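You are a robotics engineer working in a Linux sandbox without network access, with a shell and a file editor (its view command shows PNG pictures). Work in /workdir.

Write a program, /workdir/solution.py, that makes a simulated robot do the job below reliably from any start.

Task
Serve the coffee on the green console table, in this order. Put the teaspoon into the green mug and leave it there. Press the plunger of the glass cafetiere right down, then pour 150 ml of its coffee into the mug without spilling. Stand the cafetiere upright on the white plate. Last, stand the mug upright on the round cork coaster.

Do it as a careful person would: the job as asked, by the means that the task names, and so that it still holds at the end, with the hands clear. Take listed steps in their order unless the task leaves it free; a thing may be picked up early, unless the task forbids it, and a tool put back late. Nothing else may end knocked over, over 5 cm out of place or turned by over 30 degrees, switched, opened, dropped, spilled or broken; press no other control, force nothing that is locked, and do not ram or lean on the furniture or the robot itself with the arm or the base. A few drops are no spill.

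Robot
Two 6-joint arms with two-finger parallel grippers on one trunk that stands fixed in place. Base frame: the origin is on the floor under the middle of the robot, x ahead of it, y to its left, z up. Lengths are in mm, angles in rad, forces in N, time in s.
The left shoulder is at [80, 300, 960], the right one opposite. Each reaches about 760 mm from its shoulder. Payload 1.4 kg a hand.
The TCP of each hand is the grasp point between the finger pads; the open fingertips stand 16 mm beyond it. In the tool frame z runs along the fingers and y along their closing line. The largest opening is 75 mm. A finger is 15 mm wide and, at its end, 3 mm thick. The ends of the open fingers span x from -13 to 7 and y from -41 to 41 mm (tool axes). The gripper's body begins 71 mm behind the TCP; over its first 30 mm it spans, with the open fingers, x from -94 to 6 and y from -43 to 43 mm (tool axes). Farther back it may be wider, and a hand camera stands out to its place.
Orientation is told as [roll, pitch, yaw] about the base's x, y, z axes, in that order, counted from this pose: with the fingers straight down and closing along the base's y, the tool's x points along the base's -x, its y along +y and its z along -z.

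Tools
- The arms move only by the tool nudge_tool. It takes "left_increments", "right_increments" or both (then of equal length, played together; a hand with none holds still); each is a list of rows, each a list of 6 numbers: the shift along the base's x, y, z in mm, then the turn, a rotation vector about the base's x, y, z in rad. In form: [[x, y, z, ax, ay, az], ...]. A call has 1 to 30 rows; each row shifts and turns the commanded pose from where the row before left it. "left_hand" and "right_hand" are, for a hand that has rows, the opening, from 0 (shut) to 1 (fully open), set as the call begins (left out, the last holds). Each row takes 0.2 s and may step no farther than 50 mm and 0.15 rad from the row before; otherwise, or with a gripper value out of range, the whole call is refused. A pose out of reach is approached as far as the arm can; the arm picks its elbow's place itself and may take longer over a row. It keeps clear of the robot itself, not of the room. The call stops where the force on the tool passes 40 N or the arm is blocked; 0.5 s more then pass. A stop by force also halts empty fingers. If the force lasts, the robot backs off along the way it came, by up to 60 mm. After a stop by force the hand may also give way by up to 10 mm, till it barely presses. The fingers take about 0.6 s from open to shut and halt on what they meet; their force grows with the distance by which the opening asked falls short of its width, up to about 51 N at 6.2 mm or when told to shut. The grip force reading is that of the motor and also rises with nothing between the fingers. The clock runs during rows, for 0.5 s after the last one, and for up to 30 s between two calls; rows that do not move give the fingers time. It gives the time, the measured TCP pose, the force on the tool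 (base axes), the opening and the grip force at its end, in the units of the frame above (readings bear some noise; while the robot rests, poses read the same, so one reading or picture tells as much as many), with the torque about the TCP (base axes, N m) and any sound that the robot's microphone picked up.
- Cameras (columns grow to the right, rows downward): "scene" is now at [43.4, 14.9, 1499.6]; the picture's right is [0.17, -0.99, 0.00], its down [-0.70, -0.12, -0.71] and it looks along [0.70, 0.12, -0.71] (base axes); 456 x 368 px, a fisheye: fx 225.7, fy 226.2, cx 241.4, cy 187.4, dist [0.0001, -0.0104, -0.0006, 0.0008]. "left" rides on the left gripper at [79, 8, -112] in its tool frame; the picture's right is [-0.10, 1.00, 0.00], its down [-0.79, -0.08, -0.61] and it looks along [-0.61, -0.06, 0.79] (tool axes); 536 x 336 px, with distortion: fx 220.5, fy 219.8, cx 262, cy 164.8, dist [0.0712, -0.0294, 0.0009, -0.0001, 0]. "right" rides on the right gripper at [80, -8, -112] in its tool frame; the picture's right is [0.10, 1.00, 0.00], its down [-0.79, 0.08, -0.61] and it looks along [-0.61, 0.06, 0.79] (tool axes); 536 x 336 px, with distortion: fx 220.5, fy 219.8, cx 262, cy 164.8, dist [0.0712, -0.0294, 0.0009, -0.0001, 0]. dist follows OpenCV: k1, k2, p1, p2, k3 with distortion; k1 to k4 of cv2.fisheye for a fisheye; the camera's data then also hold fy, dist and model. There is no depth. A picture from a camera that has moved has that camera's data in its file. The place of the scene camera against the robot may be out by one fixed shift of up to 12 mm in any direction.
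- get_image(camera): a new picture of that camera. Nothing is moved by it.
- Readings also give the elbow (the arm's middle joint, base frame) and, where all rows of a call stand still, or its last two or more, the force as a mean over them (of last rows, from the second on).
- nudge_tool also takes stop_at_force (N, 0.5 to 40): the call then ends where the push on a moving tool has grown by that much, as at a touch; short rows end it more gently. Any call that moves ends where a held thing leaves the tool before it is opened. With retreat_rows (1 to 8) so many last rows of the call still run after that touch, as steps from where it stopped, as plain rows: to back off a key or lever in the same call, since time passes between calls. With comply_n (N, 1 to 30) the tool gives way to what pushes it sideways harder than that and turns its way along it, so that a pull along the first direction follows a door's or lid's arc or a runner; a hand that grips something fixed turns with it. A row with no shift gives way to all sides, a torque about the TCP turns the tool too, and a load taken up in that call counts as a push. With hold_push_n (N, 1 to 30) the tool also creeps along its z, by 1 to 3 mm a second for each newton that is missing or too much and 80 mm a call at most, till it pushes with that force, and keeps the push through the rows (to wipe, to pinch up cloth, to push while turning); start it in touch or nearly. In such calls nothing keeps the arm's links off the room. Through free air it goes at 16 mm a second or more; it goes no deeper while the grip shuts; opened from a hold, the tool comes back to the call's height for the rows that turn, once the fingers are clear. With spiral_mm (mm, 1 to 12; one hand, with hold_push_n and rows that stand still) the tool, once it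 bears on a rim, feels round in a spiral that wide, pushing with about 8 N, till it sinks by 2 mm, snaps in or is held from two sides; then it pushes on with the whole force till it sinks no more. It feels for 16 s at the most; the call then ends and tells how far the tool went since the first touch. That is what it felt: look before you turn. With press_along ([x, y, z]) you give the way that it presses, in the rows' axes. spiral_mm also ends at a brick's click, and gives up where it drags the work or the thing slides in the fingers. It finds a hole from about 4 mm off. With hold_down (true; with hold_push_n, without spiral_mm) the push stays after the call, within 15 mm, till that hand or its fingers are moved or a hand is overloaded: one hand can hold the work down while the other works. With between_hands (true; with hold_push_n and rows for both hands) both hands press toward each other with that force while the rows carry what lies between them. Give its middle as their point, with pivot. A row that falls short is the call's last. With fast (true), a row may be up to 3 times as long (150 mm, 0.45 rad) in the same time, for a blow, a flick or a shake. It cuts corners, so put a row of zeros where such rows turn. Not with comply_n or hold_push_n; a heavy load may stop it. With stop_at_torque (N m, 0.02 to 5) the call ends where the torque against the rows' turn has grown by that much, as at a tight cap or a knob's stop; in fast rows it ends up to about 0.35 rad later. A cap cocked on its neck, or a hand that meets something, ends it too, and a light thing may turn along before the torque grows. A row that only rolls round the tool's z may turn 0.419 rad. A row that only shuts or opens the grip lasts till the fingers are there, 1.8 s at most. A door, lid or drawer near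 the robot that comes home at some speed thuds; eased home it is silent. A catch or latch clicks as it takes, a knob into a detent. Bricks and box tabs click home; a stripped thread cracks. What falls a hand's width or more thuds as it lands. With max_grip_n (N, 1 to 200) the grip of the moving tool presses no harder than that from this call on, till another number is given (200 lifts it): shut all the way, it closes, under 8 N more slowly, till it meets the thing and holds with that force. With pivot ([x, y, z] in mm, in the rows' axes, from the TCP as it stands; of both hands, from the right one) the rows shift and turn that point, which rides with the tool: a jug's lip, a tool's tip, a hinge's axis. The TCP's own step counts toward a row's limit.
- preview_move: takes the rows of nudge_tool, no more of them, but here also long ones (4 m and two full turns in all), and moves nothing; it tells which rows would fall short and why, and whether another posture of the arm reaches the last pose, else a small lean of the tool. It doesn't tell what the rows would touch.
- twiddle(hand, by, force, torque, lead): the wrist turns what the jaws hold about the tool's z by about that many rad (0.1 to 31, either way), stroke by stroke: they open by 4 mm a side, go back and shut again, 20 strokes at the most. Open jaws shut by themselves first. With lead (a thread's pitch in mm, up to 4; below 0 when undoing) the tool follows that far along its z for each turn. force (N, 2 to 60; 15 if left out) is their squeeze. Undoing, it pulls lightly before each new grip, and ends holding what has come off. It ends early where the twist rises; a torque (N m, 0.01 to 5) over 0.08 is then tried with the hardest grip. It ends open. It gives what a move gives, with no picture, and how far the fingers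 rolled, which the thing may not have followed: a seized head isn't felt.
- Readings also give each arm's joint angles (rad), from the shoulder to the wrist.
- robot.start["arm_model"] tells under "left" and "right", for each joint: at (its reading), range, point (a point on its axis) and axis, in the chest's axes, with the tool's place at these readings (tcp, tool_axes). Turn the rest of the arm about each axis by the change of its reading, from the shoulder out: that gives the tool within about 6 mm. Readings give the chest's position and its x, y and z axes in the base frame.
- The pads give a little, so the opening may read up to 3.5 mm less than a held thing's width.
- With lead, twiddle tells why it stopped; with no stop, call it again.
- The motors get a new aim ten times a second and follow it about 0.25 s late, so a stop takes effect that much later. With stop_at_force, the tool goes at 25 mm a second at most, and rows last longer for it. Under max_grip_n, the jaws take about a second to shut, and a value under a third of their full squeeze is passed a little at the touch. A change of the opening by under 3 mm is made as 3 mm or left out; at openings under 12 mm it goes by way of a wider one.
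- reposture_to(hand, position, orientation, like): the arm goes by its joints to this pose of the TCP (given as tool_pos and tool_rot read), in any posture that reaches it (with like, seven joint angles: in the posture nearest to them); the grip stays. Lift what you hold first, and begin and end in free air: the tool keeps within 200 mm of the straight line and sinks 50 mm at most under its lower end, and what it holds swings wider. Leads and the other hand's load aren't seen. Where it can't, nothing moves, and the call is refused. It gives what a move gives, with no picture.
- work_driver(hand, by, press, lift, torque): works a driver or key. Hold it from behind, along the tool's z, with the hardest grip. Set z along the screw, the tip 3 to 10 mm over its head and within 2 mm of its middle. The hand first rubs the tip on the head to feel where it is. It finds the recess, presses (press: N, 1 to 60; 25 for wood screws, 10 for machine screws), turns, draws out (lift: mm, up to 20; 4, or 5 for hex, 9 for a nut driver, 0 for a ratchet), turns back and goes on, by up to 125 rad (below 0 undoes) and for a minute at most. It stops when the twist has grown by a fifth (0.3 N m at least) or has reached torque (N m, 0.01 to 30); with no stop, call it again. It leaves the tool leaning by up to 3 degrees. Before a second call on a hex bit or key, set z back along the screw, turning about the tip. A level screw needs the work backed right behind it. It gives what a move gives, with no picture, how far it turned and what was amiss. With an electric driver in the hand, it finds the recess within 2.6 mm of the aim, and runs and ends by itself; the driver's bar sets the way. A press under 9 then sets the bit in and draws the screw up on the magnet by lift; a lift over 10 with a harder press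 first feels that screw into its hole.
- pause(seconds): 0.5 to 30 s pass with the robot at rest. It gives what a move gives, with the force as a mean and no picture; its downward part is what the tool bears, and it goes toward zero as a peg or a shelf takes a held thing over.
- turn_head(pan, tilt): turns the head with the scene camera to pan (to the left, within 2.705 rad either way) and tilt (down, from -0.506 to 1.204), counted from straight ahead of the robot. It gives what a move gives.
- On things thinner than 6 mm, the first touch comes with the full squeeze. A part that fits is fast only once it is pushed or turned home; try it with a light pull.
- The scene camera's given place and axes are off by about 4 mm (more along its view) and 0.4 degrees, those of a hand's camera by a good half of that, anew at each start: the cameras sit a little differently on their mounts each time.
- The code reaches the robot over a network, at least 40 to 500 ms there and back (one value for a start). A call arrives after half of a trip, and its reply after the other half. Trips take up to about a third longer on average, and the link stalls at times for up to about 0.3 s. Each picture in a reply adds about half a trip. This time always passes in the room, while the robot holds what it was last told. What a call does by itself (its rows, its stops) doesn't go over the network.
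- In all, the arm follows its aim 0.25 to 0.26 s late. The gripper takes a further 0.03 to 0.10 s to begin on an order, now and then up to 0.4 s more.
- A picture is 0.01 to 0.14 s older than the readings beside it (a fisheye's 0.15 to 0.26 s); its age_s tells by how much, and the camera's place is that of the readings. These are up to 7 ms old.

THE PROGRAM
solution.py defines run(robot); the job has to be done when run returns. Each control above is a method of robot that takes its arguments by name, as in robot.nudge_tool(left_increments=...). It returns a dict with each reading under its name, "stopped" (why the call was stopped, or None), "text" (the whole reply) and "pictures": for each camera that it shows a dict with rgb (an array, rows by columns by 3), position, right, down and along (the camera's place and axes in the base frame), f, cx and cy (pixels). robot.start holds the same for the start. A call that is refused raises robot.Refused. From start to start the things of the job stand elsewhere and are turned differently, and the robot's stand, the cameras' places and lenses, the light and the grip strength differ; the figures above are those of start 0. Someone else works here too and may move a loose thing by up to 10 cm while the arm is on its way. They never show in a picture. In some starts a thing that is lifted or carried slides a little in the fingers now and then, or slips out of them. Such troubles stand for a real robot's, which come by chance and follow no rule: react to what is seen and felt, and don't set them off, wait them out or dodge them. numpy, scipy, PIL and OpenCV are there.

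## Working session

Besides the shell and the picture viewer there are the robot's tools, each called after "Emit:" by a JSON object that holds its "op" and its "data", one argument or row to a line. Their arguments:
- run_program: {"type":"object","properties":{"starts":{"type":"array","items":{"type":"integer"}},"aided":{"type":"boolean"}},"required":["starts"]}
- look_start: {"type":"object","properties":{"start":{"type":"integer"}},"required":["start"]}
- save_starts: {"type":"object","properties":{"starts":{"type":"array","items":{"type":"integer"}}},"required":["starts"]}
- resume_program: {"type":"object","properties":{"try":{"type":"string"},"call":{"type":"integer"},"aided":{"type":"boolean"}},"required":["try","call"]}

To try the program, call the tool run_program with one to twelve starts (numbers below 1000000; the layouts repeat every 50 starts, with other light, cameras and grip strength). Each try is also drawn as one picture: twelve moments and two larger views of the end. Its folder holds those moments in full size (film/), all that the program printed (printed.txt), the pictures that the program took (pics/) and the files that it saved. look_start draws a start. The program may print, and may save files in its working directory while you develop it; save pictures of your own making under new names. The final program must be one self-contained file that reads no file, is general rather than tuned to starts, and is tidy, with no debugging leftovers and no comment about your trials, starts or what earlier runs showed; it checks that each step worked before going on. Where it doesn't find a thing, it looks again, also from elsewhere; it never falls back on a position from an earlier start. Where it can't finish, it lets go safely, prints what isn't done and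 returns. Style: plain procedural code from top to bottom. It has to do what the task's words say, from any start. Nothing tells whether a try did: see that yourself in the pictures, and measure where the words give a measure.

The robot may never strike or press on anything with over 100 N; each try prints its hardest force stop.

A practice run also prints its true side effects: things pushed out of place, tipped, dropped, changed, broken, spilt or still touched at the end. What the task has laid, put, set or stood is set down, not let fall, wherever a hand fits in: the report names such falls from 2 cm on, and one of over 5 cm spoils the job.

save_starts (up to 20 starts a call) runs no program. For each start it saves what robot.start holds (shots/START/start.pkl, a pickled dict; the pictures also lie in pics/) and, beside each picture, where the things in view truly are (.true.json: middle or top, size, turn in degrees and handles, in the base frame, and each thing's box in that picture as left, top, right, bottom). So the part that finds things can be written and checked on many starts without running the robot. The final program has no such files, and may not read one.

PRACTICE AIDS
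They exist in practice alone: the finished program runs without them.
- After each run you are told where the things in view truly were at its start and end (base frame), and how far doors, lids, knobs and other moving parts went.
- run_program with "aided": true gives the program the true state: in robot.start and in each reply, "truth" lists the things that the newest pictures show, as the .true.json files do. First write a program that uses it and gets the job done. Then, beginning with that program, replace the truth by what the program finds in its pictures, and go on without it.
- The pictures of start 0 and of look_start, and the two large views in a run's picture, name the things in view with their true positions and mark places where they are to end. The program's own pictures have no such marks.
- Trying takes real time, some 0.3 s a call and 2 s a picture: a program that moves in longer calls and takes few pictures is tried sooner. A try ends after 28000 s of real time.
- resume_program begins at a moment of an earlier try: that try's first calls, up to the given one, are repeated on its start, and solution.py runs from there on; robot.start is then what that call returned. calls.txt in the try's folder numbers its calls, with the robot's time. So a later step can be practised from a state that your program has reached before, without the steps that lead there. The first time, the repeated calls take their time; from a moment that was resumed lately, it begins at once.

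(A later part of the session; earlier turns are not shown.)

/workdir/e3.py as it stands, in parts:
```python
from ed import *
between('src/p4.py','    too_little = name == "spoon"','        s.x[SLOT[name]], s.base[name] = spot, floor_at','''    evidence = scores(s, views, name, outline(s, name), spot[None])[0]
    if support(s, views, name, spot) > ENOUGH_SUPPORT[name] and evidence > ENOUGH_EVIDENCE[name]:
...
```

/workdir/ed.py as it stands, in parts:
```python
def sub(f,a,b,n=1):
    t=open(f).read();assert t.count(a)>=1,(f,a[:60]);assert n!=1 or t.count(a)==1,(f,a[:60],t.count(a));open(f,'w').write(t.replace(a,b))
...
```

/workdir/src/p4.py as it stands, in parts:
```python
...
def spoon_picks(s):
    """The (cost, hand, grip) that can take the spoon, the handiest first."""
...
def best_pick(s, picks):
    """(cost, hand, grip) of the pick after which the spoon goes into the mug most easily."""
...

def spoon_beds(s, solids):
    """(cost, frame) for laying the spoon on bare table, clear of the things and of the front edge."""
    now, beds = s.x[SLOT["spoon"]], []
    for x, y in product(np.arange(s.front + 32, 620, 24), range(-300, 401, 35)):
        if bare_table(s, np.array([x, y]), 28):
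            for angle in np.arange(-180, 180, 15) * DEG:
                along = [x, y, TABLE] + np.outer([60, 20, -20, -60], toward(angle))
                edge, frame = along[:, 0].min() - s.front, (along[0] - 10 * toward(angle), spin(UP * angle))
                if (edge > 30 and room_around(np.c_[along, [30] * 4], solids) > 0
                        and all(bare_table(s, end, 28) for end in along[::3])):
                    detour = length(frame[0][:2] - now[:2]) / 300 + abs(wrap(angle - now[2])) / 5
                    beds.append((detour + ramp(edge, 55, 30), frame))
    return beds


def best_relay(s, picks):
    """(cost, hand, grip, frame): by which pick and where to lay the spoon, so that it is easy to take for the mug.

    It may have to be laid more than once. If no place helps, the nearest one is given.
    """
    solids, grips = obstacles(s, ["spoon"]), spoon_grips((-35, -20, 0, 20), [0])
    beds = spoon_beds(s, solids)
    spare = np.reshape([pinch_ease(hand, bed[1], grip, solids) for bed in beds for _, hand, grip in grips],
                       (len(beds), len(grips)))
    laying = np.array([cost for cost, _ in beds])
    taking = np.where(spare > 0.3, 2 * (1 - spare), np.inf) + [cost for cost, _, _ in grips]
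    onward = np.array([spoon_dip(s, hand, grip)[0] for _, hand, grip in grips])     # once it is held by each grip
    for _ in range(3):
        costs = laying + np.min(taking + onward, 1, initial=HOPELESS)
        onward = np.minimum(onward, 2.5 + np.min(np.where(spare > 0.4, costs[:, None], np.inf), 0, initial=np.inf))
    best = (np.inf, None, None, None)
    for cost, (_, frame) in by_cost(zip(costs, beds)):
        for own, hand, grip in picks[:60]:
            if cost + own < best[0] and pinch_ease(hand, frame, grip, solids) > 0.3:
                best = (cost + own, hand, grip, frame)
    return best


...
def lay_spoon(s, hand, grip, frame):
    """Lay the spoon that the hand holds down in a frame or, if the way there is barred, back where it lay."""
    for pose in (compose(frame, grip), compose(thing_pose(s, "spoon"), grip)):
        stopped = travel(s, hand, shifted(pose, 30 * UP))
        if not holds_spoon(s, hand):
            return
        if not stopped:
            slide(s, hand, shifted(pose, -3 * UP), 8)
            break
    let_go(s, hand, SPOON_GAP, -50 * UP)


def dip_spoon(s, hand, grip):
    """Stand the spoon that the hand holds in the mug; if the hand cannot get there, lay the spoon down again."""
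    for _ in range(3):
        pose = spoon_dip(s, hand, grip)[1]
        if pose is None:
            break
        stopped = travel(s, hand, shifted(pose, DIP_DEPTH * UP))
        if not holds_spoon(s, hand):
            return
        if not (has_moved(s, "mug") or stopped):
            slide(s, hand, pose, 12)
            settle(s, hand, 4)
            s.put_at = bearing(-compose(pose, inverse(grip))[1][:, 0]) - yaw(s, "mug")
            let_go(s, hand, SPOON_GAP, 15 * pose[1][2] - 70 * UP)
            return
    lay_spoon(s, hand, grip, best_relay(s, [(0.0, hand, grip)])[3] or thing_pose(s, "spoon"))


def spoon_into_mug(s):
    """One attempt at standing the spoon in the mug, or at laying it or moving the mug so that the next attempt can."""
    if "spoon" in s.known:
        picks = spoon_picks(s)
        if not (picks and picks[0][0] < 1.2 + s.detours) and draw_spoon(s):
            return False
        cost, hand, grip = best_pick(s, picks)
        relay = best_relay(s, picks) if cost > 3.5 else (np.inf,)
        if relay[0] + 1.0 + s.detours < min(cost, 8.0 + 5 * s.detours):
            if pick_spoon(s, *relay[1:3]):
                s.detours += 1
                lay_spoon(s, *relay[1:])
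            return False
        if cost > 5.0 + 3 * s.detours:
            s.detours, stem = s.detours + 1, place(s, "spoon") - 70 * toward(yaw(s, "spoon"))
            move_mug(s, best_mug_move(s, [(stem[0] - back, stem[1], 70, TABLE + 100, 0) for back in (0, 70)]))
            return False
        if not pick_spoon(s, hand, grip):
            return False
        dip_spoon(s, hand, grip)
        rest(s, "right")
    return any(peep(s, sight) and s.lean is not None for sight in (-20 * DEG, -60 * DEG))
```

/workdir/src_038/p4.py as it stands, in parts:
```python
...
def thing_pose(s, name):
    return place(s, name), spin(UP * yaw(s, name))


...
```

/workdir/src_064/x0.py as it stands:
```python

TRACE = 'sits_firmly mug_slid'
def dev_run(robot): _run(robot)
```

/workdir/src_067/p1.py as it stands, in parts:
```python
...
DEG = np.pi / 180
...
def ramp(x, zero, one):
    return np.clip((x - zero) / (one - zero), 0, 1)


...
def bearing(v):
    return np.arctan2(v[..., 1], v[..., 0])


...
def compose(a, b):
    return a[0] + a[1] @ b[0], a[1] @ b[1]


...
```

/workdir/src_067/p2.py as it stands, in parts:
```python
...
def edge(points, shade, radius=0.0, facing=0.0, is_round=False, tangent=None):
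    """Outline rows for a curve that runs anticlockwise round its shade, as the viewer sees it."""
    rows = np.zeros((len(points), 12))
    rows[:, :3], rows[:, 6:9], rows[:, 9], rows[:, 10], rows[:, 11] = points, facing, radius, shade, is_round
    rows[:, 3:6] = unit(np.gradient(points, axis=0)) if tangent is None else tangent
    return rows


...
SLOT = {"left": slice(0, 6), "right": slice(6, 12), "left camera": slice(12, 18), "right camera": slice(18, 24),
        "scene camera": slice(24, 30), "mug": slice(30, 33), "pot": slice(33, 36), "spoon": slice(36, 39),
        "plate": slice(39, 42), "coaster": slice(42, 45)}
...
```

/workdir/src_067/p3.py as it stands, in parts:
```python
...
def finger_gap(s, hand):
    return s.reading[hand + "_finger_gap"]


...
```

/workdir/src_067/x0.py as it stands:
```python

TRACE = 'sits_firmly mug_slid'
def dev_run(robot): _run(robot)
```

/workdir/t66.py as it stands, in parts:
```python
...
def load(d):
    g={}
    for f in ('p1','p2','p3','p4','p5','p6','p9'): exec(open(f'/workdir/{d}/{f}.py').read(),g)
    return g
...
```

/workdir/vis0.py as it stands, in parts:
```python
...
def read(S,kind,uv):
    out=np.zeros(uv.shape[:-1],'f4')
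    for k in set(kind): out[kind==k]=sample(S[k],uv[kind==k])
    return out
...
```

```bash
cd /workdir; cat src/p1.py; cat src/p3.py; cat t70.py; cat sim2.py
```

```text
"""Serve coffee: spoon into the mug, press the plunger, pour 150 ml, cafetiere onto the plate, mug onto the coaster.

Lengths are in mm and angles in rad. A pose is a pair (position, rotation matrix) in the base frame.
"""
from itertools import product, takewhile
from types import SimpleNamespace

import cv2
import numpy as np
from scipy.ndimage import grey_opening, map_coordinates
from scipy.sparse.csgraph import dijkstra
from scipy.spatial.transform import Rotation

DEG = np.pi / 180
EX, EY, UP = LEVEL = np.eye(3)
TABLE = 912.0
SIDE = {"left": 1.0, "right": -1.0}


# ---------------------------------------------------------------- geometry

def length(v):
    return np.linalg.norm(v, axis=-1)


def unit(v):
    return v / (length(v)[..., None] + 1e-9)


def ramp(x, zero, one):
    return np.clip((x - zero) / (one - zero), 0, 1)


def wrap(angle):
    return (angle + np.pi) % (2 * np.pi) - np.pi


def by_cost(plans):
    """Plans (cost, ...), the cheapest first."""
    return sorted(plans, key=lambda plan: plan[0])


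def cheapest(plans):
    """The cheapest of some plans (cost, what); (inf, None) if none has a finite cost."""
    return by_cost([(np.inf, None), *plans])[0]


def toward(angle):
    """Level unit vectors with these bearings."""
    return np.stack([np.cos(angle), np.sin(angle), np.zeros_like(angle)], -1)


def bearing(v):
    return np.arctan2(v[..., 1], v[..., 0])


def spin(vector):
    """Rotation matrix of a rotation vector."""
    return cv2.Rodrigues(np.asarray(vector, float))[0]


def turn_between(a, b):
    return Rotation.from_matrix(b @ a.T).as_rotvec()


def yawed(points, angle):
    """Points turned about the vertical; the angles broadcast against them."""
    c, s = np.cos(angle), np.sin(angle)
    x, y, z = np.moveaxis(points, -1, 0)
    return np.stack(np.broadcast_arrays(c * x - s * y, s * x + c * y, z), -1)


def aim(heading, pitch, roll=0.0):
    """Tool axes for fingers that point along a bearing, pitched down from level; unrolled, the camera is below."""
    return spin(UP * heading) @ spin(EY * (np.pi / 2 + pitch)) @ spin(UP * roll)


def compose(a, b):
    return a[0] + a[1] @ b[0], a[1] @ b[1]


def inverse(a):
    return -a[0] @ a[1], a[1].T


def shifted(pose, shift):
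    return pose[0] + shift, pose[1]


def between_poses(a, b, share):
    return a[0] + (b[0] - a[0]) * share, spin(turn_between(a[1], b[1]) * share) @ a[1]


def line(a, b, step=30.0, turn=0.12):
    """Poses on the straight way from a (left out) to b."""
    n = int(max(1, np.ceil(length(b[0] - a[0]) / step), np.ceil(length(turn_between(a[1], b[1])) / turn)))
    return [between_poses(a, b, share) for share in np.arange(1, n + 1) / n]


# ---------------------------------------------------------------- the arms

UPPER_ARM, FOREARM, WRIST_LINK, ELBOW_BEND = 264.0, 252.3, 74.0, 0.2401
WRIST_TO_TCP = np.array([44.0, 0.0, 166.3])
JOINT_LOW = np.array([-1.7, -1.4, 0.75, -1.5, -1.5, -2.0])
JOINT_HIGH = np.array([1.7, 1.6, 2.9, 1.5, 1.5, 2.0])
LEEWAY = np.array([0.1, 0.1, 0.35, 0.03, 0.03, 0.05])         # of the commands beyond that range
STIFFNESS = np.array([80.0, 80.0, 80.0, 10.0, 10.0, 10.0])      # N m per rad
FRICTION = np.array([0.25, 0.45, 0.55, 0.5, 0.4, 0.35]) * DEG    # by how much a moving joint trails,
LOAD_FRICTION = 0.04                                             # and its share of what a load bends it


def shoulder(hand):
    return np.array([60.0, 300.0 * SIDE[hand], 960.0])


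def skeleton(hand, q):
    """A point on each joint's axis, the axes, and the tool pose."""
    ahead, across = toward(q[0]), toward(q[0] + np.pi / 2)
    slopes = np.array([q[1], q[1] + q[2] - ELBOW_BEND, q[1] + q[2] + q[3]])
    links = np.outer(np.sin(slopes), ahead) + np.outer(np.cos(slopes), UP)
    points = shoulder(hand) + np.cumsum([0 * UP, 20 * ahead, UPPER_ARM * links[0], FOREARM * links[1],
                                         WRIST_LINK * links[2], 0 * UP], 0)
    wrist = spin(UP * q[0]) @ spin(EY * slopes[2])
    tool = wrist @ spin(EX * q[4]) @ spin(UP * q[5])
    axes = np.array([UP, across, across, across, wrist[:, 0], tool[:, 2]])
    return points, axes, (points[5] + tool @ WRIST_TO_TCP, tool)


def tool_pose(hand, q):
    return skeleton(hand, q)[2]


def joints_for(hand, pose):
    """Joint angles for a tool pose; out of reach, the elbow comes out straight, which is beyond its range."""
    wrist = pose[0] - pose[1] @ WRIST_TO_TCP - shoulder(hand)
    swing = bearing(wrist)
    m = spin(-UP * swing) @ pose[1]
    slope = np.arctan2(m[0, 2], m[2, 2]) % (2 * np.pi)
    out = np.hypot(wrist[0], wrist[1]) - 20 - WRIST_LINK * np.sin(slope)
    up = wrist[2] - WRIST_LINK * np.cos(slope)
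    bend = np.arccos(np.clip((out ** 2 + up ** 2 - UPPER_ARM ** 2 - FOREARM ** 2) / (2 * UPPER_ARM * FOREARM), -1, 1))
    lift = np.arctan2(out, up) - np.arctan2(FOREARM * np.sin(bend), UPPER_ARM + FOREARM * np.cos(bend))
    return np.array([swing, lift, bend + ELBOW_BEND, slope - lift - bend - ELBOW_BEND,
                     -np.arcsin(np.clip(m[1, 2], -1, 1)), np.arctan2(m[1, 0], m[1, 1])])


def joint_margin(q):
    return min(np.min(q - JOINT_LOW), np.min(JOINT_HIGH - q))


def read_pose(reading, hand):
    rotation = Rotation.from_euler("xyz", reading[hand + "_tool_rot"]).as_matrix() @ np.diag([-1.0, 1.0, -1.0])
    return np.array(reading[hand + "_tool_pos"], float), rotation


def sag(hand, q, weight, centre):
    """How far the command must lead each joint to bear a weight (N) at a point of the tool frame."""
    points, axes, (tcp, tool) = skeleton(hand, q)
    return weight * np.cross(axes, tcp + tool @ centre - points)[:, 2] / 1000 / STIFFNESS


def hand_balls(gap):
    """Balls (x, y, z, radius) in the tool frame that cover the fingers, the gripper and its camera."""
    finger = [(1, 2, 11, 5), (-1, 4, -2, 8), (-5, 7, -18, 12), (-8, 12, -38, 15), (-12, 16, -56, 19),
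              (-28, 7, -22, 10), (-44, 10, -42, 15), (-50, 14, -58, 18), (-78, 10, -60, 15)]
    fingers = [(x, side * (gap / 2 + y), z, r) for side in (-1, 1) for x, y, z, r in finger]
    body = [(x, y, -86, 22) for x in (-14, -44, -74) for y in (-28, 0, 28)]
    return np.array(fingers + body + [(-44, 0, -125, 34), (20, 0, -125, 14), (50, 0, -125, 12), (84, 0, -124, 19)])


def arm_balls(hand, q, gap):
    """Balls (x, y, z, radius) in the base frame that cover an arm, from the fingertips to the shoulder."""
    points, axes, (tcp, tool) = skeleton(hand, q)
    balls = hand_balls(gap)
    balls[:, :3] = tcp + balls[:, :3] @ tool.T
    slope = q[1] + q[2] + np.pi / 2
    crook = points[2] - 60 * (toward(q[0]) * np.sin(slope) + UP * np.cos(slope))
    links = [(points[4] - 60 * axes[4], points[4], 3, 40), (points[4], points[3], 3, 42),
             (points[3], crook, 7, 42), (crook, points[2], 2, 55), (points[2], points[1], 6, 45)]
    return np.vstack([balls] + [np.c_[np.linspace(a, b, n), np.full(n, r)] for a, b, n, r in links])


# ---------------------------------------------------------------- moving
# The joints are soft and read with an offset, so each command is the wanted pose plus leads for the offsets, the
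# friction, the load, and a trim that is learnt from where the arm comes to rest.

NO_BALLS = np.zeros((0, 4))


def true_pose(s, hand):
    return tool_pose(hand, true_joints(s, hand))


def finger_gap(s, hand):
    return s.reading[hand + "_finger_gap"]


def follow(s, hand, poses, weights=None, creeping=False, **options):
    """Lead the tool through poses, bearing the given weight at each. Gives the reason if the arm was stopped.

    Creeping, a joint that has got a little ahead is not turned back, which would be a jerk.
    """
    arm, rows, anchor = s.arm[hand], [], joints_for(hand, poses[0]) if creeping else true_joints(s, hand)
    for pose, weight in zip(poses, [arm.weight] * len(poses) if weights is None else weights):
        q = joints_for(hand, pose)
        moves = np.abs(q - anchor) > 0.12 * DEG
        arm.way, anchor = np.where(moves, np.sign(q - anchor), arm.way), np.where(moves, q, anchor)
        lead = sag(hand, q, weight, arm.centre)
        q = q - s.x[SLOT[hand]] + arm.trim + lead + (FRICTION + LOAD_FRICTION * np.abs(lead)) * arm.way
        q = np.clip(q, JOINT_LOW - LEEWAY, JOINT_HIGH + LEEWAY)
        for command in line(arm.command, tool_pose(hand, q), 49, 0.149):
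            rows.append(np.r_[command[0] - arm.command[0], turn_between(arm.command[1], command[1])].tolist())
            arm.command = command
        arm.goal, arm.weight = pose, weight
    for first in range(0, len(rows), 30):
        s.reading = s.robot.nudge_tool(**{hand + "_increments": rows[first:first + 30]}, **options)
        stopped, short = s.reading["stopped"], next((key for key in s.reading if "out of reach" in key), None)
        if stopped or short:
            q = joints_for(hand, read_pose(s.reading, hand))
            if not stopped:         # only a stop takes the lead for the load away
                q = q + sag(hand, q, arm.weight, arm.centre)
            arm.command, arm.goal = tool_pose(hand, q), true_pose(s, hand)
            arm.trim, arm.way = np.zeros(6), np.zeros(6)
            return stopped or short
    return None


def slide(s, hand, goal, step=20.0, turn=0.1, **options):
    """Move the tool straight to a pose."""
    return follow(s, hand, line(s.arm[hand].goal, goal, step, turn), **options)


def give(hand, pose, load):
    """By how many mm the command must lead a pose to bear a load. Beyond about 90, a call ends as blocked."""
    q = joints_for(hand, pose)
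    return length(tool_pose(hand, q + sag(hand, q, *load))[0] - pose[0])


def pose_error(s, hand):
    """How far the tool is from its goal: mm, with a degree counting as two."""
    now, goal = true_pose(s, hand), s.arm[hand].goal
    return max(length(now[0] - goal[0]), 2 * length(turn_between(now[1], goal[1])) / DEG)


def learn_trim(s, hand):
    """Learn from where the tool has come to rest, free of contact: first its load's weight, then the trim."""
    arm, q = s.arm[hand], true_joints(s, hand)
    miss = joints_for(hand, arm.goal) - q
    miss -= np.where(miss * arm.way < 0, np.clip(miss, -FRICTION, FRICTION), 0)     # turning back mends this much
    if arm.weight > 0:
        per_newton = sag(hand, q, 1.0, arm.centre) * np.sqrt(STIFFNESS)
        extra = np.clip(0.8 * per_newton @ (miss * np.sqrt(STIFFNESS)) / (per_newton @ per_newton), -1.5, 1.5)
        arm.weight, miss = arm.weight + extra, miss - sag(hand, q, extra, arm.centre)
    arm.trim = arm.trim + 0.7 * np.clip(miss, -0.05, 0.05)


def settle(s, hand, tolerance=2.5, tries=3):
    """Trim the command until the tool, free of contact, rests at its goal."""
    arm = s.arm[hand]
    for _ in range(tries):
        if pose_error(s, hand) < tolerance:
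            break
        learn_trim(s, hand)
        follow(s, hand, [arm.goal])


def set_fingers(s, hand, gap):
    """Open the fingers to a gap in mm, or shut them with 0, and give the gap that they reach."""
    s.reading = s.robot.nudge_tool(**{hand + "_increments": [[0.0] * 6] * 3, hand + "_hand": gap / 75.0})
    return finger_gap(s, hand)


def cylinders(name, spot, knob=KNOB_UP):
    """Upright cylinders (x, y, radius, top, bottom) that cover a thing standing at a spot (x, y, yaw)."""
    parts = {"mug": [(0, 43, 100, 0), (55, 10, 92, 22), (74, 10, 88, 30)], "plate": [(0, 100, 20, 0)],
             "pot": [(0, 52, 192, 0), (0, 58, 20, 0), (0, 13, knob + 12, 0), (62, 9, 144, 24), (78, 9, 144, 30),
                     (93, 9, 142, 34)], "coaster": [(0, 50, 6, 0)],
             "spoon": [(0, 22, 12, 0), (-42, 16, 15, 0), (-73, 16, 8, 0), (-104, 16, 4, 0)]}[name]
    return [(*(spot[:2] + out * toward(spot[2])[:2]), radius, TABLE + top, TABLE + bottom)
            for out, radius, top, bottom in parts]


def obstacles(s, ignore=(), spots=None):
    """Cylinders for the robot's trunk, the clutter and the things, some of which may be given other spots."""
    found = [(0.0, 0.0, 110.0, 1600.0, 0.0), *s.clutter]
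    for name in sorted(s.known - set(ignore)):
        spot = (spots or {}).get(name, s.x[SLOT[name]])
        found += cylinders(name, spot, s.knob)
        if name == "mug" and s.lean is not None:
            found.append((*(spot[:2] + 40 * toward(spot[2] + s.lean)[:2]), 20.0, TABLE + 140, TABLE + 90))
    return np.array(found)


def room_beside(name, spot, lift, solids):
    """The least gap between a thing, lifted so far at a spot, and the solids that it does not pass over."""
    own = np.array(cylinders(name, spot))[:, None]
    gaps = length(own[..., :2] - solids[:, :2]) - own[..., 2] - solids[:, 2]
    return np.min(np.where(own[..., 4] + lift > solids[:, 3] + 3, 500, gaps))


def room_around(balls, solids):
    """The least distance from balls to upright cylinders."""
    sideways = length(balls[:, None, :2] - solids[:, :2]) - solids[:, 2]
    above = balls[:, None, 2] - solids[:, 3]
    distance = np.hypot(np.maximum(sideways, 0), np.maximum(above, 0)) + np.minimum(np.maximum(sideways, above), 0)
    return np.min(distance - balls[:, 3:])


def room_between(a, b):
    return np.min(length(a[:, None, :3] - b[:, :3]) - a[:, 3:] - b[:, 3])


def other_hand(hand):
    return "right" if hand == "left" else "left"


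def balls_now(s, hand):
    return arm_balls(hand, true_joints(s, hand), finger_gap(s, hand))


def clearance(hand, q, solids, other, gap, carried=NO_BALLS):
    """The least room between an arm, with what it carries, and the table, the solids and the other arm."""
    tcp, tool = tool_pose(hand, q)
    balls = np.vstack([arm_balls(hand, q, gap), np.c_[tcp + carried[:, :3] @ tool.T, carried[:, 3]]])
    over_table = balls[(balls[:, 0] + balls[:, 3] > 300) & (balls[:, 3] > 10)]      # the fingertips may touch it
    return min(room_around(balls, solids), room_between(balls, other),
               np.min(over_table[:, 2] - over_table[:, 3] - TABLE, initial=500))


def rows_between(a, b):
    """How many rows it takes to go from one set of joint angles to another."""
    change = np.abs(b - a)
    return np.maximum(change[..., :3].sum(-1) / 0.09, change[..., 3:].sum(-1) / 0.14)


def stopovers(hand, start, goal):
    """Joint angles for poses that are raised and drawn in from the ends of a way, and for others strewn along it."""
    chance, poses = np.random.default_rng(0), []
    for pose, (back, rise) in product((start, goal), ((0, 60), (60, 30), (0, 130), (50, 130), (130, 60), (130, 180))):
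        poses.append(shifted(pose, back * unit((shoulder(hand) - pose[0]) * [1, 1, 0]) + rise * UP))
    for share in np.clip(np.linspace(-0.2, 1.2, 90), 0, 1):
        point, axes = between_poses(start, goal, share)
        shift, turn = chance.uniform([-170, -110, 10], [10, 110, 230]), chance.normal(0, 0.35, 3)
        poses.append((point + shift, spin(turn) @ axes))
    return [np.clip(joints_for(hand, pose), JOINT_LOW + 0.05, JOINT_HIGH - 0.05) for pose in poses]


def shortest_way(ends, stops, clear):
    """The joint angles, row by row, of the shortest clear way between two ends by any of these stops, or None."""
    nodes, legs = np.array(ends + [q for q in stops if clear(q)]), {}
    rows = np.ceil(rows_between(nodes[:, None], nodes) + 1e-6).astype(int)
    costs = rows + 2.0
    while True:
        onward, a, way = dijkstra(costs, indices=1, return_predecessors=True)[1], 0, []
        if onward[0] < 0:
            return None
        while a != 1:
            b = onward[a]
            if (a, b) not in legs:
                halves = np.linspace(nodes[a], nodes[b], 2 * rows[a, b] + 1)
                if not all(clear(q) for q in halves[1:-1]):
                    costs[a, b] = costs[b, a] = np.inf
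                    break
                legs[a, b] = list(halves[2::2])
            a, way = b, way + legs[a, b]
        else:
            return way


def travel(s, hand, goal, gap=None):
    """Go to a pose through free air, with all the room that can be had. Gives the reason if it did not get there."""
    solids, other, carried = obstacles(s), balls_now(s, other_hand(hand)), s.arm[hand].balls
    start, width = true_pose(s, hand), max(finger_gap(s, hand), gap or 0)
    over_table = min(start[0][0], goal[0][0], s.front + 30) - 20
    nearest = over_table if len(carried) else 150
    ends = [joints_for(hand, pose) for pose in (start, goal)]
    at_ends = np.array([clearance(hand, q, solids, other, width, carried) for q in ends])
    for ample in (25, 12) if len(carried) else (45, 25, 12):
        def clear(q):
            wanted = min(ample, *(at_ends - 5 + ample / 8 * rows_between(q, np.array(ends))))
            return tool_pose(hand, q)[0][0] > nearest and clearance(hand, q, solids, other, width, carried) > wanted

        way = shortest_way(ends, stopovers(hand, start, goal), clear)
        if way:
            s.arm[hand].trim, opening = np.zeros(6), {} if gap is None else {hand + "_hand": gap / 75.0}
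            return follow(s, hand, [tool_pose(hand, q) for q in way], **opening)
    return "no clear way"


def rest_pose(hand):
    """Out of the scene camera's way, with the hand's camera facing the table."""
    return np.array([310.0, 410.0 * SIDE[hand], 1100.0]), aim(-25 * DEG * SIDE[hand], 38 * DEG)


def peering_pose(hand):
    """Another place from which the hand's camera sees the table."""
    return np.array([320.0, 270.0 * SIDE[hand], 1170.0]), aim(-12 * DEG * SIDE[hand], 40 * DEG)


RESTING_ARM = {hand: arm_balls(hand, joints_for(hand, rest_pose(hand)), 0) for hand in SIDE}
exec(open('/workdir/dv.py').read())
def rs(p): return SimpleNamespace(**pickle.load(open('/workdir/runs/'+p,'rb')))
def desc(hand,grip):
    a=grip[1];return '%s z[%s] x[%s]'%(hand[0],np.round(a[:,2],2),np.round(a[:,0],2))
if __name__=='__main__':
  for k in sys.argv[2:]:
    s=rs('%s/snap_%s.pkl'%(sys.argv[1],k));t=time.time()
    picks=spoon_picks(s);print(k,'det',s.detours,'front',s.front,'picks',len(picks),[(round(c,2),desc(h,g)) for c,h,g in picks[:3]])
    print('  best_pick',best_pick(s,picks)[0]);r=best_relay(s,picks);print('  relay',r[0],r[3] and (r[3][0],bearing(r[3][1][:,0])/DEG),time.time()-t)
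    print('  dips',[(round(c+spoon_dip(s,h,g)[0],1),h[0]) for c,h,g in spoon_grips((-20,0,20),[0])])
# spoon step only, shoved layouts.  sim2.py "range(50)" seed
import sys
__name__='x';exec(open('/workdir/sim.py').read())
_survey,_bare=survey,bare_table
def survey(s):
    r=_survey(s);s.front+=10;return r
def bare_table(s,m,r): return _bare(s,m,r) and m[0]-.8*r>388+W.sh[0]
def run(robot):
    s=begin(robot);rng=np.random.default_rng(W.rng.integers(1<<30));W.chaos=True;W.slips=0;W.shoves=0
    for _ in range(200):
        n=rng.choice(['spoon','spoon','spoon','mug','pot']);sp=W.T[n]+np.r_[rng.uniform(20,100)*toward(rng.uniform(0,7))[:2],rng.normal(0,.3)]
        if free(s,n,sp,10): note('SH',n,sp[:2].round(),round(sp[2]/DEG));W.T[n]=sp;break
    ok=achieve(s,spoon_into_mug,12);note('SPOON_OK' if ok else 'SPOON_FAIL')
for i in eval(sys.argv[1]): simulate(i,int(sys.argv[2]))
```

```bash
cd /workdir; cat > e.py <<'EOF'
from ed import *
f='src/p4.py'
sub(f,'''def spoon_beds(s, solids):
    """(cost, frame) for laying the spoon on bare table, clear of the things and of the front edge."""''',
'''def spoon_beds(s, solids, caution):
    """(cost, frame) for laying the spoon on bare table, clear of the things; caution is the cost of the front edge."""''')
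sub(f,"detour + ramp(edge, 55, 30), frame","detour + caution * ramp(edge, 72, 30), frame")
sub(f,"def best_relay(s, picks):","def best_relay(s, picks, caution=1.6):")
sub(f,"beds = spoon_beds(s, solids)","beds = spoon_beds(s, solids, caution)")
sub(f,'''    """Lay the spoon that the hand holds down in a frame or, if the way there is barred, back where it lay."""
    for pose in (compose(frame, grip), compose(thing_pose(s, "spoon"), grip)):
''','''    """Lay the spoon that the hand holds down in a frame or, if the way there is barred, back where it lay."""
    if finger_gap(s, hand) < 4:         # held on edge, it will swing wide as it falls flat
        frame = best_relay(s, [(0.0, hand, grip)], 30.0)[3]
    for pose in (compose(frame or thing_pose(s, "spoon"), grip), compose(thing_pose(s, "spoon"), grip)):
''')
sub(f,'''best_relay(s, [(0.0, hand, grip)])[3] or thing_pose(s, "spoon"))''','''best_relay(s, [(0.0, hand, grip)])[3])''')
EOF
export OMP_NUM_THREADS=1 OPENBLAS_NUM_THREADS=1
cat dv.py | head -20; ls runs | tail -40; ls runs/064_start202 | head -40
python t70.py 064_start202 1 2 3 > o1.txt 2>&1
PYTHONPATH=/workdir python e.py; ./build.sh src/x0.py; python t70.py 064_start202 1 2 3 > o2.txt 2>&1; cat o1.txt o2.txt; awk 'length>120' src/p*.py
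```

```text
# offline helpers
import pickle,time,sys
for f in('p1','p2'): exec(open(f'/workdir/src/{f}.py').read())
from common import load
np.set_printoptions(precision=2,suppress=True,linewidth=170)
def state(st):
    s=SimpleNamespace(reading=st,x=np.zeros(45),cov=np.diag(SPREAD**2),known=set(),knob=KNOB_UP,base=dict.fromkeys(THINGS,TABLE),lean=None,held=None,handled=set(),poured=0.,seen={},clutter=np.zeros((0,5)))
    s.mount={h:compose(inverse(read_pose(st,h)),camera_as_read(st['pictures'][h])) for h in SIDE};return s
def truth(T):
    o={}
    for k,n,d in(('mug','green mug',-20.5),('pot','cafetiere',-28),('spoon','teaspoon',48),('plate','side plate',0),('coaster','coaster',0)):
        if n in T: t=T[n];a=t['yaw']*DEG;o[k]=np.r_[(np.array(t['centre'])+d*toward(a))[:2],a]
    return o
def draw(s,v,names,sc=2):
    im=cv2.resize(v.picture['rgb'][:,:,::-1],None,fx=sc,fy=sc,interpolation=cv2.INTER_CUBIC)
    cv2.drawContours(im,[np.int32(k*sc) for k in cv2.findContours(np.isnan(v.shades[0]).astype('u1'),0,1)[0]],-1,(255,128,0),1)
    if names:
      sh,px,n=expected_edges(s,v,{k:outline(s,k) for k in names},lambda st:(camera_pose(v,s.x),[thing_pose(s,k) for k in names]),np.zeros(1))[:3];d,w=find_edges(v,sh,px,n,2)
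      for a,b in zip(px,w): cv2.circle(im,tuple(np.clip((a+.5)*sc-.5,-9,2999).round().astype(int)),1,(0,255,255) if b>.25 else (255,0,255),-1)
    return im
065_start244
065_start252
065_start302
066_start206
066_start207
066_start208
066_start209
066_start212
066_start213
066_start214
066_start215
066_start216
066_start217
066_start218
066_start219
067_start207
067_start220
067_start221
067_start222
067_start223
067_start224
067_start225
067_start226
068_start227
068_start228
068_start229
068_start231
068_start232
068_start234
068_start235
068_start236
068_start237
068_start238
068_start239
068_start240
069_start234
070_start234
071_start234
072_start234
073_start234
calls.txt
film
film.png
log.txt
moves.pkl
pics
printed.txt
snap_1.pkl
snap_2.pkl
snap_3.pkl
snap_4.pkl
snap_5.pkl
snap_6.pkl
snap_7.pkl
snap_8.pkl
solution.py
views.pkl
2102 solution.py
1 det 0 front 445.0 picks 23 [(0.25, 'r z[[ 0.34 -0.   -0.94]] x[[-0.94 -0.   -0.34]]'), (np.float64(0.33), 'r z[[ 0.17 -0.1  -0.98]] x[[-0.98 -0.02 -0.17]]'), (0.39, 'r z[[ 0.34 -0.1  -0.93]] x[[-0.94 -0.04 -0.34]]')]
  best_pick inf
  relay 6.6609556937677885 (array([477., 170., 912.]), np.float64(90.0)) 5.911850690841675
  dips [(np.float64(0.6), 'l'), (0.0, 'l'), (np.float64(2.3), 'l'), (inf, 'l'), (inf, 'l'), (inf, 'l'), (inf, 'r'), (0.4, 'r'), (np.float64(2.3), 'r'), (inf, 'r'), (inf, 'r'), (inf, 'r')]
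2 det 1 front 445.0 picks 23 [(0.25, 'r z[[ 0.34 -0.   -0.94]] x[[-0.94 -0.   -0.34]]'), (np.float64(0.38), 'r z[[ 0.17 -0.1  -0.98]] x[[-0.98 -0.02 -0.17]]'), (0.39, 'r z[[ 0.34 -0.1  -0.93]] x[[-0.94 -0.04 -0.34]]')]
  best_pick inf
  relay 3.810975068086007 (array([501., -40., 912.]), np.float64(90.0)) 5.223759174346924
  dips [(np.float64(0.3), 'l'), (0.0, 'l'), (np.float64(2.3), 'l'), (np.float64(3.6), 'l'), (inf, 'l'), (inf, 'l'), (np.float64(1.7), 'r'), (0.2, 'r'), (np.float64(2.3), 'r'), (inf, 'r'), (inf, 'r'), (inf, 'r')]
3 det 2 front 445.0 picks 23 [(0.25, 'r z[[ 0.34 -0.   -0.94]] x[[-0.94 -0.   -0.34]]'), (np.float64(0.37), 'r z[[ 0.17 -0.1  -0.98]] x[[-0.98 -0.02 -0.17]]'), (0.39, 'r z[[ 0.34 -0.1  -0.93]] x[[-0.94 -0.04 -0.34]]')]
  best_pick inf
  relay 8.249351329325414 (array([599.,  15., 912.]), np.float64(0.0)) 5.356821775436401
  dips [(np.float64(0.6), 'l'), (0.0, 'l'), (np.float64(2.3), 'l'), (inf, 'l'), (inf, 'l'), (inf, 'l'), (inf, 'r'), (0.4, 'r'), (np.float64(2.3), 'r'), (inf, 'r'), (inf, 'r'), (inf, 'r')]
1 det 0 front 445.0 picks 23 [(0.25, 'r z[[ 0.34 -0.   -0.94]] x[[-0.94 -0.   -0.34]]'), (np.float64(0.33), 'r z[[ 0.17 -0.1  -0.98]] x[[-0.98 -0.02 -0.17]]'), (0.39, 'r z[[ 0.34 -0.1  -0.93]] x[[-0.94 -0.04 -0.34]]')]
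  best_pick inf
  relay 7.264765217577311 (array([477., 170., 912.]), np.float64(90.0)) 5.910756826400757
  dips [(np.float64(0.6), 'l'), (0.0, 'l'), (np.float64(2.3), 'l'), (inf, 'l'), (inf, 'l'), (inf, 'l'), (inf, 'r'), (0.4, 'r'), (np.float64(2.3), 'r'), (inf, 'r'), (inf, 'r'), (inf, 'r')]
2 det 1 front 445.0 picks 23 [(0.25, 'r z[[ 0.34 -0.   -0.94]] x[[-0.94 -0.   -0.34]]'), (np.float64(0.38), 'r z[[ 0.17 -0.1  -0.98]] x[[-0.98 -0.02 -0.17]]'), (0.39, 'r z[[ 0.34 -0.1  -0.93]] x[[-0.94 -0.04 -0.34]]')]
  best_pick inf
  relay 4.420498877609817 (array([501., -40., 912.]), np.float64(90.0)) 5.761563301086426
  dips [(np.float64(0.3), 'l'), (0.0, 'l'), (np.float64(2.3), 'l'), (np.float64(3.6), 'l'), (inf, 'l'), (inf, 'l'), (np.float64(1.7), 'r'), (0.2, 'r'), (np.float64(2.3), 'r'), (inf, 'r'), (inf, 'r'), (inf, 'r')]
3 det 2 front 445.0 picks 23 [(0.25, 'r z[[ 0.34 -0.   -0.94]] x[[-0.94 -0.   -0.34]]'), (np.float64(0.37), 'r z[[ 0.17 -0.1  -0.98]] x[[-0.98 -0.02 -0.17]]'), (0.39, 'r z[[ 0.34 -0.1  -0.93]] x[[-0.94 -0.04 -0.34]]')]
  best_pick inf
  relay 8.900032880855553 (array([599.,  15., 912.]), np.float64(0.0)) 5.935856103897095
  dips [(np.float64(0.6), 'l'), (0.0, 'l'), (np.float64(2.3), 'l'), (inf, 'l'), (inf, 'l'), (inf, 'l'), (inf, 'r'), (0.4, 'r'), (np.float64(2.3), 'r'), (inf, 'r'), (inf, 'r'), (inf, 'r')]
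```

```bash
cd /workdir; cp src_067/p4.py src/p4.py; cat > e.py <<'EOF'
from ed import *
f='src/p4.py'
sub(f,'''    """(cost, frame) for laying the spoon on bare table, clear of the things and of the front edge."""''',
'''    """(cost, frame, distance from the front edge) for laying the spoon on bare table, clear of the things."""''')
sub(f,"detour + ramp(edge, 55, 30), frame)","detour + 1.5 * ramp(edge, 70, 30), frame, edge)")
sub(f,"def best_relay(s, picks):","def best_relay(s, picks, margin=0.0):")
sub(f,'''    It may have to be laid more than once. If no place helps, the nearest one is given.
''','''    It may have to be laid more than once, the first time with this margin to the front edge. If no place helps, the
    nearest one is given.
''')
sub(f,"np.array([cost for cost, _ in beds])","np.array([cost for cost, _, _ in beds])")
sub(f,"for cost, (_, frame) in by_cost","for cost, (_, frame, edge) in by_cost")
sub(f,"if cost + own < best[0] and pinch_ease","if edge > margin and cost + own < best[0] and pinch_ease")
sub(f,'''    """Lay the spoon that the hand holds down in a frame or, if the way there is barred, back where it lay."""
    for pose in (compose(frame, grip), compose(thing_pose(s, "spoon"), grip)):
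''','''    """Lay the spoon that the hand holds down in a frame or, if that cannot be done, back where it lay."""
    if finger_gap(s, hand) < 4:         # held on edge, it will swing wide as it falls flat
        frame = best_relay(s, [(0.0, hand, grip)], 65.0)[3]
    for pose in (compose(frame or thing_pose(s, "spoon"), grip), compose(thing_pose(s, "spoon"), grip)):
''')
sub(f,'''best_relay(s, [(0.0, hand, grip)])[3] or thing_pose(s, "spoon"))''','''best_relay(s, [(0.0, hand, grip)])[3])''')
sub(f,"min(cost, 8.0 + 5 * s.detours)","min(cost, 9.0 + 5 * s.detours)")
EOF
export OMP_NUM_THREADS=1 OPENBLAS_NUM_THREADS=1
PYTHONPATH=/workdir python e.py; ./build.sh src/x0.py; 
cat > t73.py <<'EOF'
exec(open('/workdir/dv.py').read())
for f in('p3','p4','p5'): exec(open(f'/workdir/src/{f}.py').read())
def rs(p): return SimpleNamespace(**pickle.load(open('/workdir/runs/'+p,'rb')))
for k in sys.argv[2:]:
    s=rs('%s/snap_%s.pkl'%(sys.argv[1],k));t=time.time()
    if 'spoon' not in s.known: continue
    picks=spoon_picks(s);print(k,'det',s.detours,'front',s.front,'spoon',s.x[SLOT['spoon']],'picks',len(picks),'best',best_pick(s,picks)[0])
    r=best_relay(s,picks);print('  relay',r[0],r[3] and (r[3][0],bearing(r[3][1][:,0])/DEG))
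    if r[1]:
        s.known.discard('spoon');r=best_relay(s,[(0,r[1],r[2])],65);print('  on edge',r[0],r[3] and (r[3][0],bearing(r[3][1][:,0])/DEG))
EOF
(python t73.py 064_start202 1 2 3 > o1.txt 2>&1 &  python t73.py 069_start234 1 2 3 > o2.txt 2>&1; wait); cat o1.txt o2.txt; awk 'length>120' src/p*.py; head -5 dv.py >/dev/null; ls runs/07[0-3]_start234
```

```text
2103 solution.py
1 det 0 front 445.0 spoon [534.24 -72.94   0.82] picks 23 best inf
  relay 7.165955693767788 (array([477., 170., 912.]), np.float64(90.0))
  on edge 100.43724484111353 (array([616.3,   5. , 912. ]), np.float64(29.999999999999996))
2 det 1 front 445.0 spoon [534.82 -71.84   0.82] picks 23 best inf
  relay 4.3359750680860065 (array([501., -40., 912.]), np.float64(90.0))
  on edge inf None
3 det 2 front 445.0 spoon [534.38 -71.34   0.82] picks 23 best inf
  relay 8.808366214188887 (array([599.,  15., 912.]), np.float64(0.0))
  on edge 100.433319775819 (array([616.3,   5. , 912. ]), np.float64(29.999999999999996))
1 det 0 front 430.0 spoon [457.05  59.72  -1.66] picks 37 best 0.9399159893448962
  relay 3.2736413589761786 (array([498.94, 211.7 , 912.  ]), np.float64(-75.0))
  on edge inf None
runs/070_start234:
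calls.txt
film
film.png
pics
printed.txt
solution.py

runs/071_start234:
calls.txt
film
film.png
pics
printed.txt
solution.py

runs/072_start234:
calls.txt
film
film.png
pics
printed.txt
solution.py

runs/073_start234:
calls.txt
film
film.png
pics
printed.txt
solution.py
```

```bash
cd /workdir; cut -c1-150 runs/068_start234/calls.txt | head -120; cat src/p9.py; cat src/x0.py
```

```text
1 1.7 s nudge_tool
2 3.4 s nudge_tool
3 3.7 s get_image
4 4.0 s get_image
5 8.0 s nudge_tool
6 11.7 s nudge_tool
7 13.1 s turn_head
8 13.3 s get_image
9 13.7 s get_image
10 14.1 s get_image
11 42.0 s nudge_tool
12 42.2 s get_image
13 42.6 s get_image
14 49.2 s nudge_tool
15 49.5 s get_image
16 49.9 s get_image
17 50.2 s get_image
18 63.8 s nudge_tool
19 65.4 s nudge_tool
20 65.7 s get_image
21 66.0 s get_image
22 66.4 s get_image
23 69.0 s nudge_tool
24 70.9 s nudge_tool
25 72.5 s nudge_tool
26 74.0 s nudge_tool
27 77.7 s nudge_tool
28 79.5 s nudge_tool
29 80.4 s nudge_tool
30 82.0 s nudge_tool
31 83.5 s nudge_tool
32 89.5 s nudge_tool
33 89.7 s get_image
34 90.0 s get_image
35 90.4 s get_image
36 96.3 s nudge_tool
37 99.8 s nudge_tool
38 101.3 s turn_head
39 101.5 s get_image
40 101.9 s get_image
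41 102.2 s get_image
42 108.1 s nudge_tool
43 111.7 s nudge_tool
44 113.3 s turn_head
45 113.5 s get_image
46 113.9 s get_image
47 114.3 s get_image
48 122.3 s nudge_tool
49 122.5 s get_image
50 124.3 s nudge_tool
51 124.5 s get_image
52 131.7 s nudge_tool
53 133.1 s turn_head
54 133.4 s get_image
55 133.8 s get_image
56 134.2 s get_image
57 139.4 s nudge_tool
58 143.0 s nudge_tool
59 144.4 s turn_head
60 144.7 s get_image
61 145.1 s get_image
62 145.5 s get_image
63 150.4 s nudge_tool
64 153.9 s nudge_tool
65 155.5 s turn_head
66 155.7 s get_image
67 156.1 s get_image
68 156.5 s get_image
69 164.9 s nudge_tool
70 165.1 s get_image
71 167.1 s nudge_tool
72 167.3 s get_image
73 173.8 s nudge_tool
74 175.2 s turn_head
75 175.5 s get_image
76 175.8 s get_image
77 176.2 s get_image
78 181.1 s nudge_tool
79 184.6 s nudge_tool
80 186.0 s turn_head
81 186.2 s get_image
82 186.6 s get_image
83 187.0 s get_image
84 191.9 s nudge_tool
85 195.6 s nudge_tool
86 197.2 s turn_head
87 197.4 s get_image
88 197.8 s get_image
89 198.2 s get_image
90 206.3 s nudge_tool
91 206.5 s get_image
92 208.6 s nudge_tool
93 208.8 s get_image
94 215.7 s nudge_tool
95 217.2 s turn_head
96 217.4 s get_image
97 217.8 s get_image
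98 218.1 s get_image
99 223.1 s nudge_tool
100 226.6 s nudge_tool
101 228.1 s turn_head
102 228.3 s get_image
103 228.7 s get_image
104 229.1 s get_image
105 234.8 s nudge_tool
106 238.4 s nudge_tool
107 239.9 s turn_head
108 240.2 s get_image
109 240.6 s get_image
110 241.0 s get_image
111 248.8 s nudge_tool
112 249.1 s get_image
113 251.2 s nudge_tool
114 251.4 s get_image
115 258.4 s nudge_tool
116 259.9 s turn_head
117 260.1 s get_image
118 260.5 s get_image
119 260.9 s get_image
120 266.6 s nudge_tool


# ---------------------------------------------------------------- the job

def begin(robot):
    """The program's state, with both hands raised from the table."""
    start = robot.start
    s = SimpleNamespace(
        robot=robot, reading=start, pan=None, mount={}, arm={},
        x=np.zeros(len(SPREAD)), cov=np.diag(SPREAD ** 2),                          # the estimate and its covariance
        base=dict.fromkeys(THINGS, TABLE), slant=dict.fromkeys(THINGS, LEVEL),      # how the things stand
        front=np.inf, clutter=np.zeros((0, 5)),                                     # the table's free part
        known=set(), handled=set(), seen={}, missed={}, views=[], first_views=[],   # what the cameras have shown
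        lean=None, put_at=np.nan, detours=0,                                        # the spoon
        knob=KNOB_UP, peeped=None, poured=0.0, drained=False,                       # the plunger and the coffee
        held=None, regrips=0)
    for hand in SIDE:
        pose = read_pose(start, hand)
        s.mount[hand] = compose(inverse(pose), camera_as_read(start["pictures"][hand]))
        s.arm[hand] = SimpleNamespace(
            command=pose, goal=pose, trim=np.zeros(6), way=np.zeros(6),             # how it is driven
            weight=0.0, load=0.0, centre=np.zeros(3), balls=NO_BALLS,               # what it bears
            grip=None, planned=None, home=None, view=None, squeeze=0.0, slid=False)
    for hand in SIDE:
        x, y, z = s.arm[hand].goal[0]
        slide(s, hand, (np.array([x - 15, y, max(z, TABLE + 108)]), aim(0, 72 * DEG)), 30)
    s.first_views = [take(s, hand) for hand in SIDE]
    return s


def serve(s):
    """The last step's attempt: it ends only when one look shows the cafetiere and the mug in their places."""
    return pot_onto_plate(s) and mug_onto_coaster(s)


def achieve(s, attempt, tries):
    """Look at the table and make an attempt, again and again till it tells that its step is done."""
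    for _ in range(tries):
        if not (survey(s) or survey(s)):
            return False
        if attempt(s):
            return True
    return False


def run(robot):
    s = begin(robot)
    steps = [(spoon_into_mug, 10, "the teaspoon is not in the mug"),
             (press_plunger, 6, "the plunger is not pressed down"),
             (pour_coffee, 14, "the 150 ml are not poured"),
             (pot_onto_plate, 8, "the cafetiere is not on the plate"),
             (serve, 8, "the mug is not on the coaster")]
    for i, (attempt, tries, _) in enumerate(steps):
        if not achieve(s, attempt, tries):
            print("Not done: " + "; ".join(step[2] for step in steps[i:]) + ".")
            break
    else:
        print(f"Done, with about {s.poured:.0f} ml of coffee in the mug.")
    for hand in SIDE:
        rest(s, hand)

TRACE = 'sits_firmly mug_slid'
def dev_run(robot): _run(robot)
```

Emit:
{"op": "resume_program", "data": {
  "try": "068_start234",
  "call": 17
}}

```text
start 234: the program ran to its end; ended at 50 s after 0 calls; force stops 0; side effects: none; picture: runs/074_start234/film.png
truly, at the start (base frame, mm): teaspoon middle [465.0, 106.0, 919.0], turned -97.0 degrees; green mug middle [573.0, 152.0, 962.0], turned -171.0 degrees; cafetiere plunger middle [605.0, -11.0, 1115.0], slid to 0.2 (shut 0.0, open 118.0); cafetiere middle [632.0, -3.0, 996.0], turned 17.0 degrees; side plate middle [542.0, -269.0, 922.0], turned 175.0 degrees; coaster middle [559.0, 365.0, 915.0], turned 78.0 degrees; left console drawer middle [597.0, 226.0, 808.0], slid to 0.0 (shut 0.0, open 270.0); right console drawer middle [597.0, -407.0, 808.0], slid to 0.0 (shut 0.0, open 270.0); fork middle [648.0, 227.0, 798.0], turned -180.0 degrees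; middle console drawer middle [597.0, -90.0, 808.0], slid to 0.0 (shut 0.0, open 270.0); colander middle [640.0, 245.0, 604.0], turned -145.0 degrees
truly, at the end (base frame, mm): teaspoon middle [517.0, 65.0, 919.0], turned -103.0 degrees; green mug middle [573.0, 152.0, 962.0], turned -171.0 degrees; cafetiere plunger middle [605.0, -11.0, 1115.0], slid to 0.2 (shut 0.0, open 118.0); cafetiere middle [632.0, -3.0, 996.0], turned 17.0 degrees; side plate middle [542.0, -269.0, 922.0], turned 175.0 degrees; coaster middle [559.0, 365.0, 915.0], turned 78.0 degrees; right console drawer middle [597.0, -407.0, 808.0], slid to 0.0 (shut 0.0, open 270.0); blender dial middle [691.0, -518.0, 986.0], turned to 0.0 degrees (shut 0.0, open 90.0); left console drawer middle [597.0, 226.0, 808.0], slid to 0.0 (shut 0.0, open 270.0)
truly, parts that move: cafetiere plunger slides from 0 (shut) to 118 (open) mm: 0.2 at the start, 0.2 to 0.2 on the way, 0.2 at the end; left console drawer slides from 0 (shut) to 270 (open) mm: 0 at the start, 0 to 0 on the way, 0 at the end; right console drawer slides from 0 (shut) to 270 (open) mm: 0 at the start, 0 to 0 on the way, 0 at the end; middle console drawer slides from 0 (shut) to 270 (open) mm: 0 at the start, 0 to 0 on the way, 0 at the end; blender dial turns from 0 (shut) to 90 (open) degrees: 0 at the start, 0 to 0 on the way, 0 at the end
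File "solution.py", line 2011, in dev_run
    def dev_run(robot): _run(robot)
                        ~~~~^^^^^^^
  File "solution.py", line 1995, in run
    s = begin(robot)
  File "solution.py", line 1967, in begin
    s.mount[hand] = compose(inverse(pose), camera_as_read(start["pictures"][hand]))
                                                          ~~~~~~~~~~~~~~~~~^^^^^^
KeyError: 'left'
```

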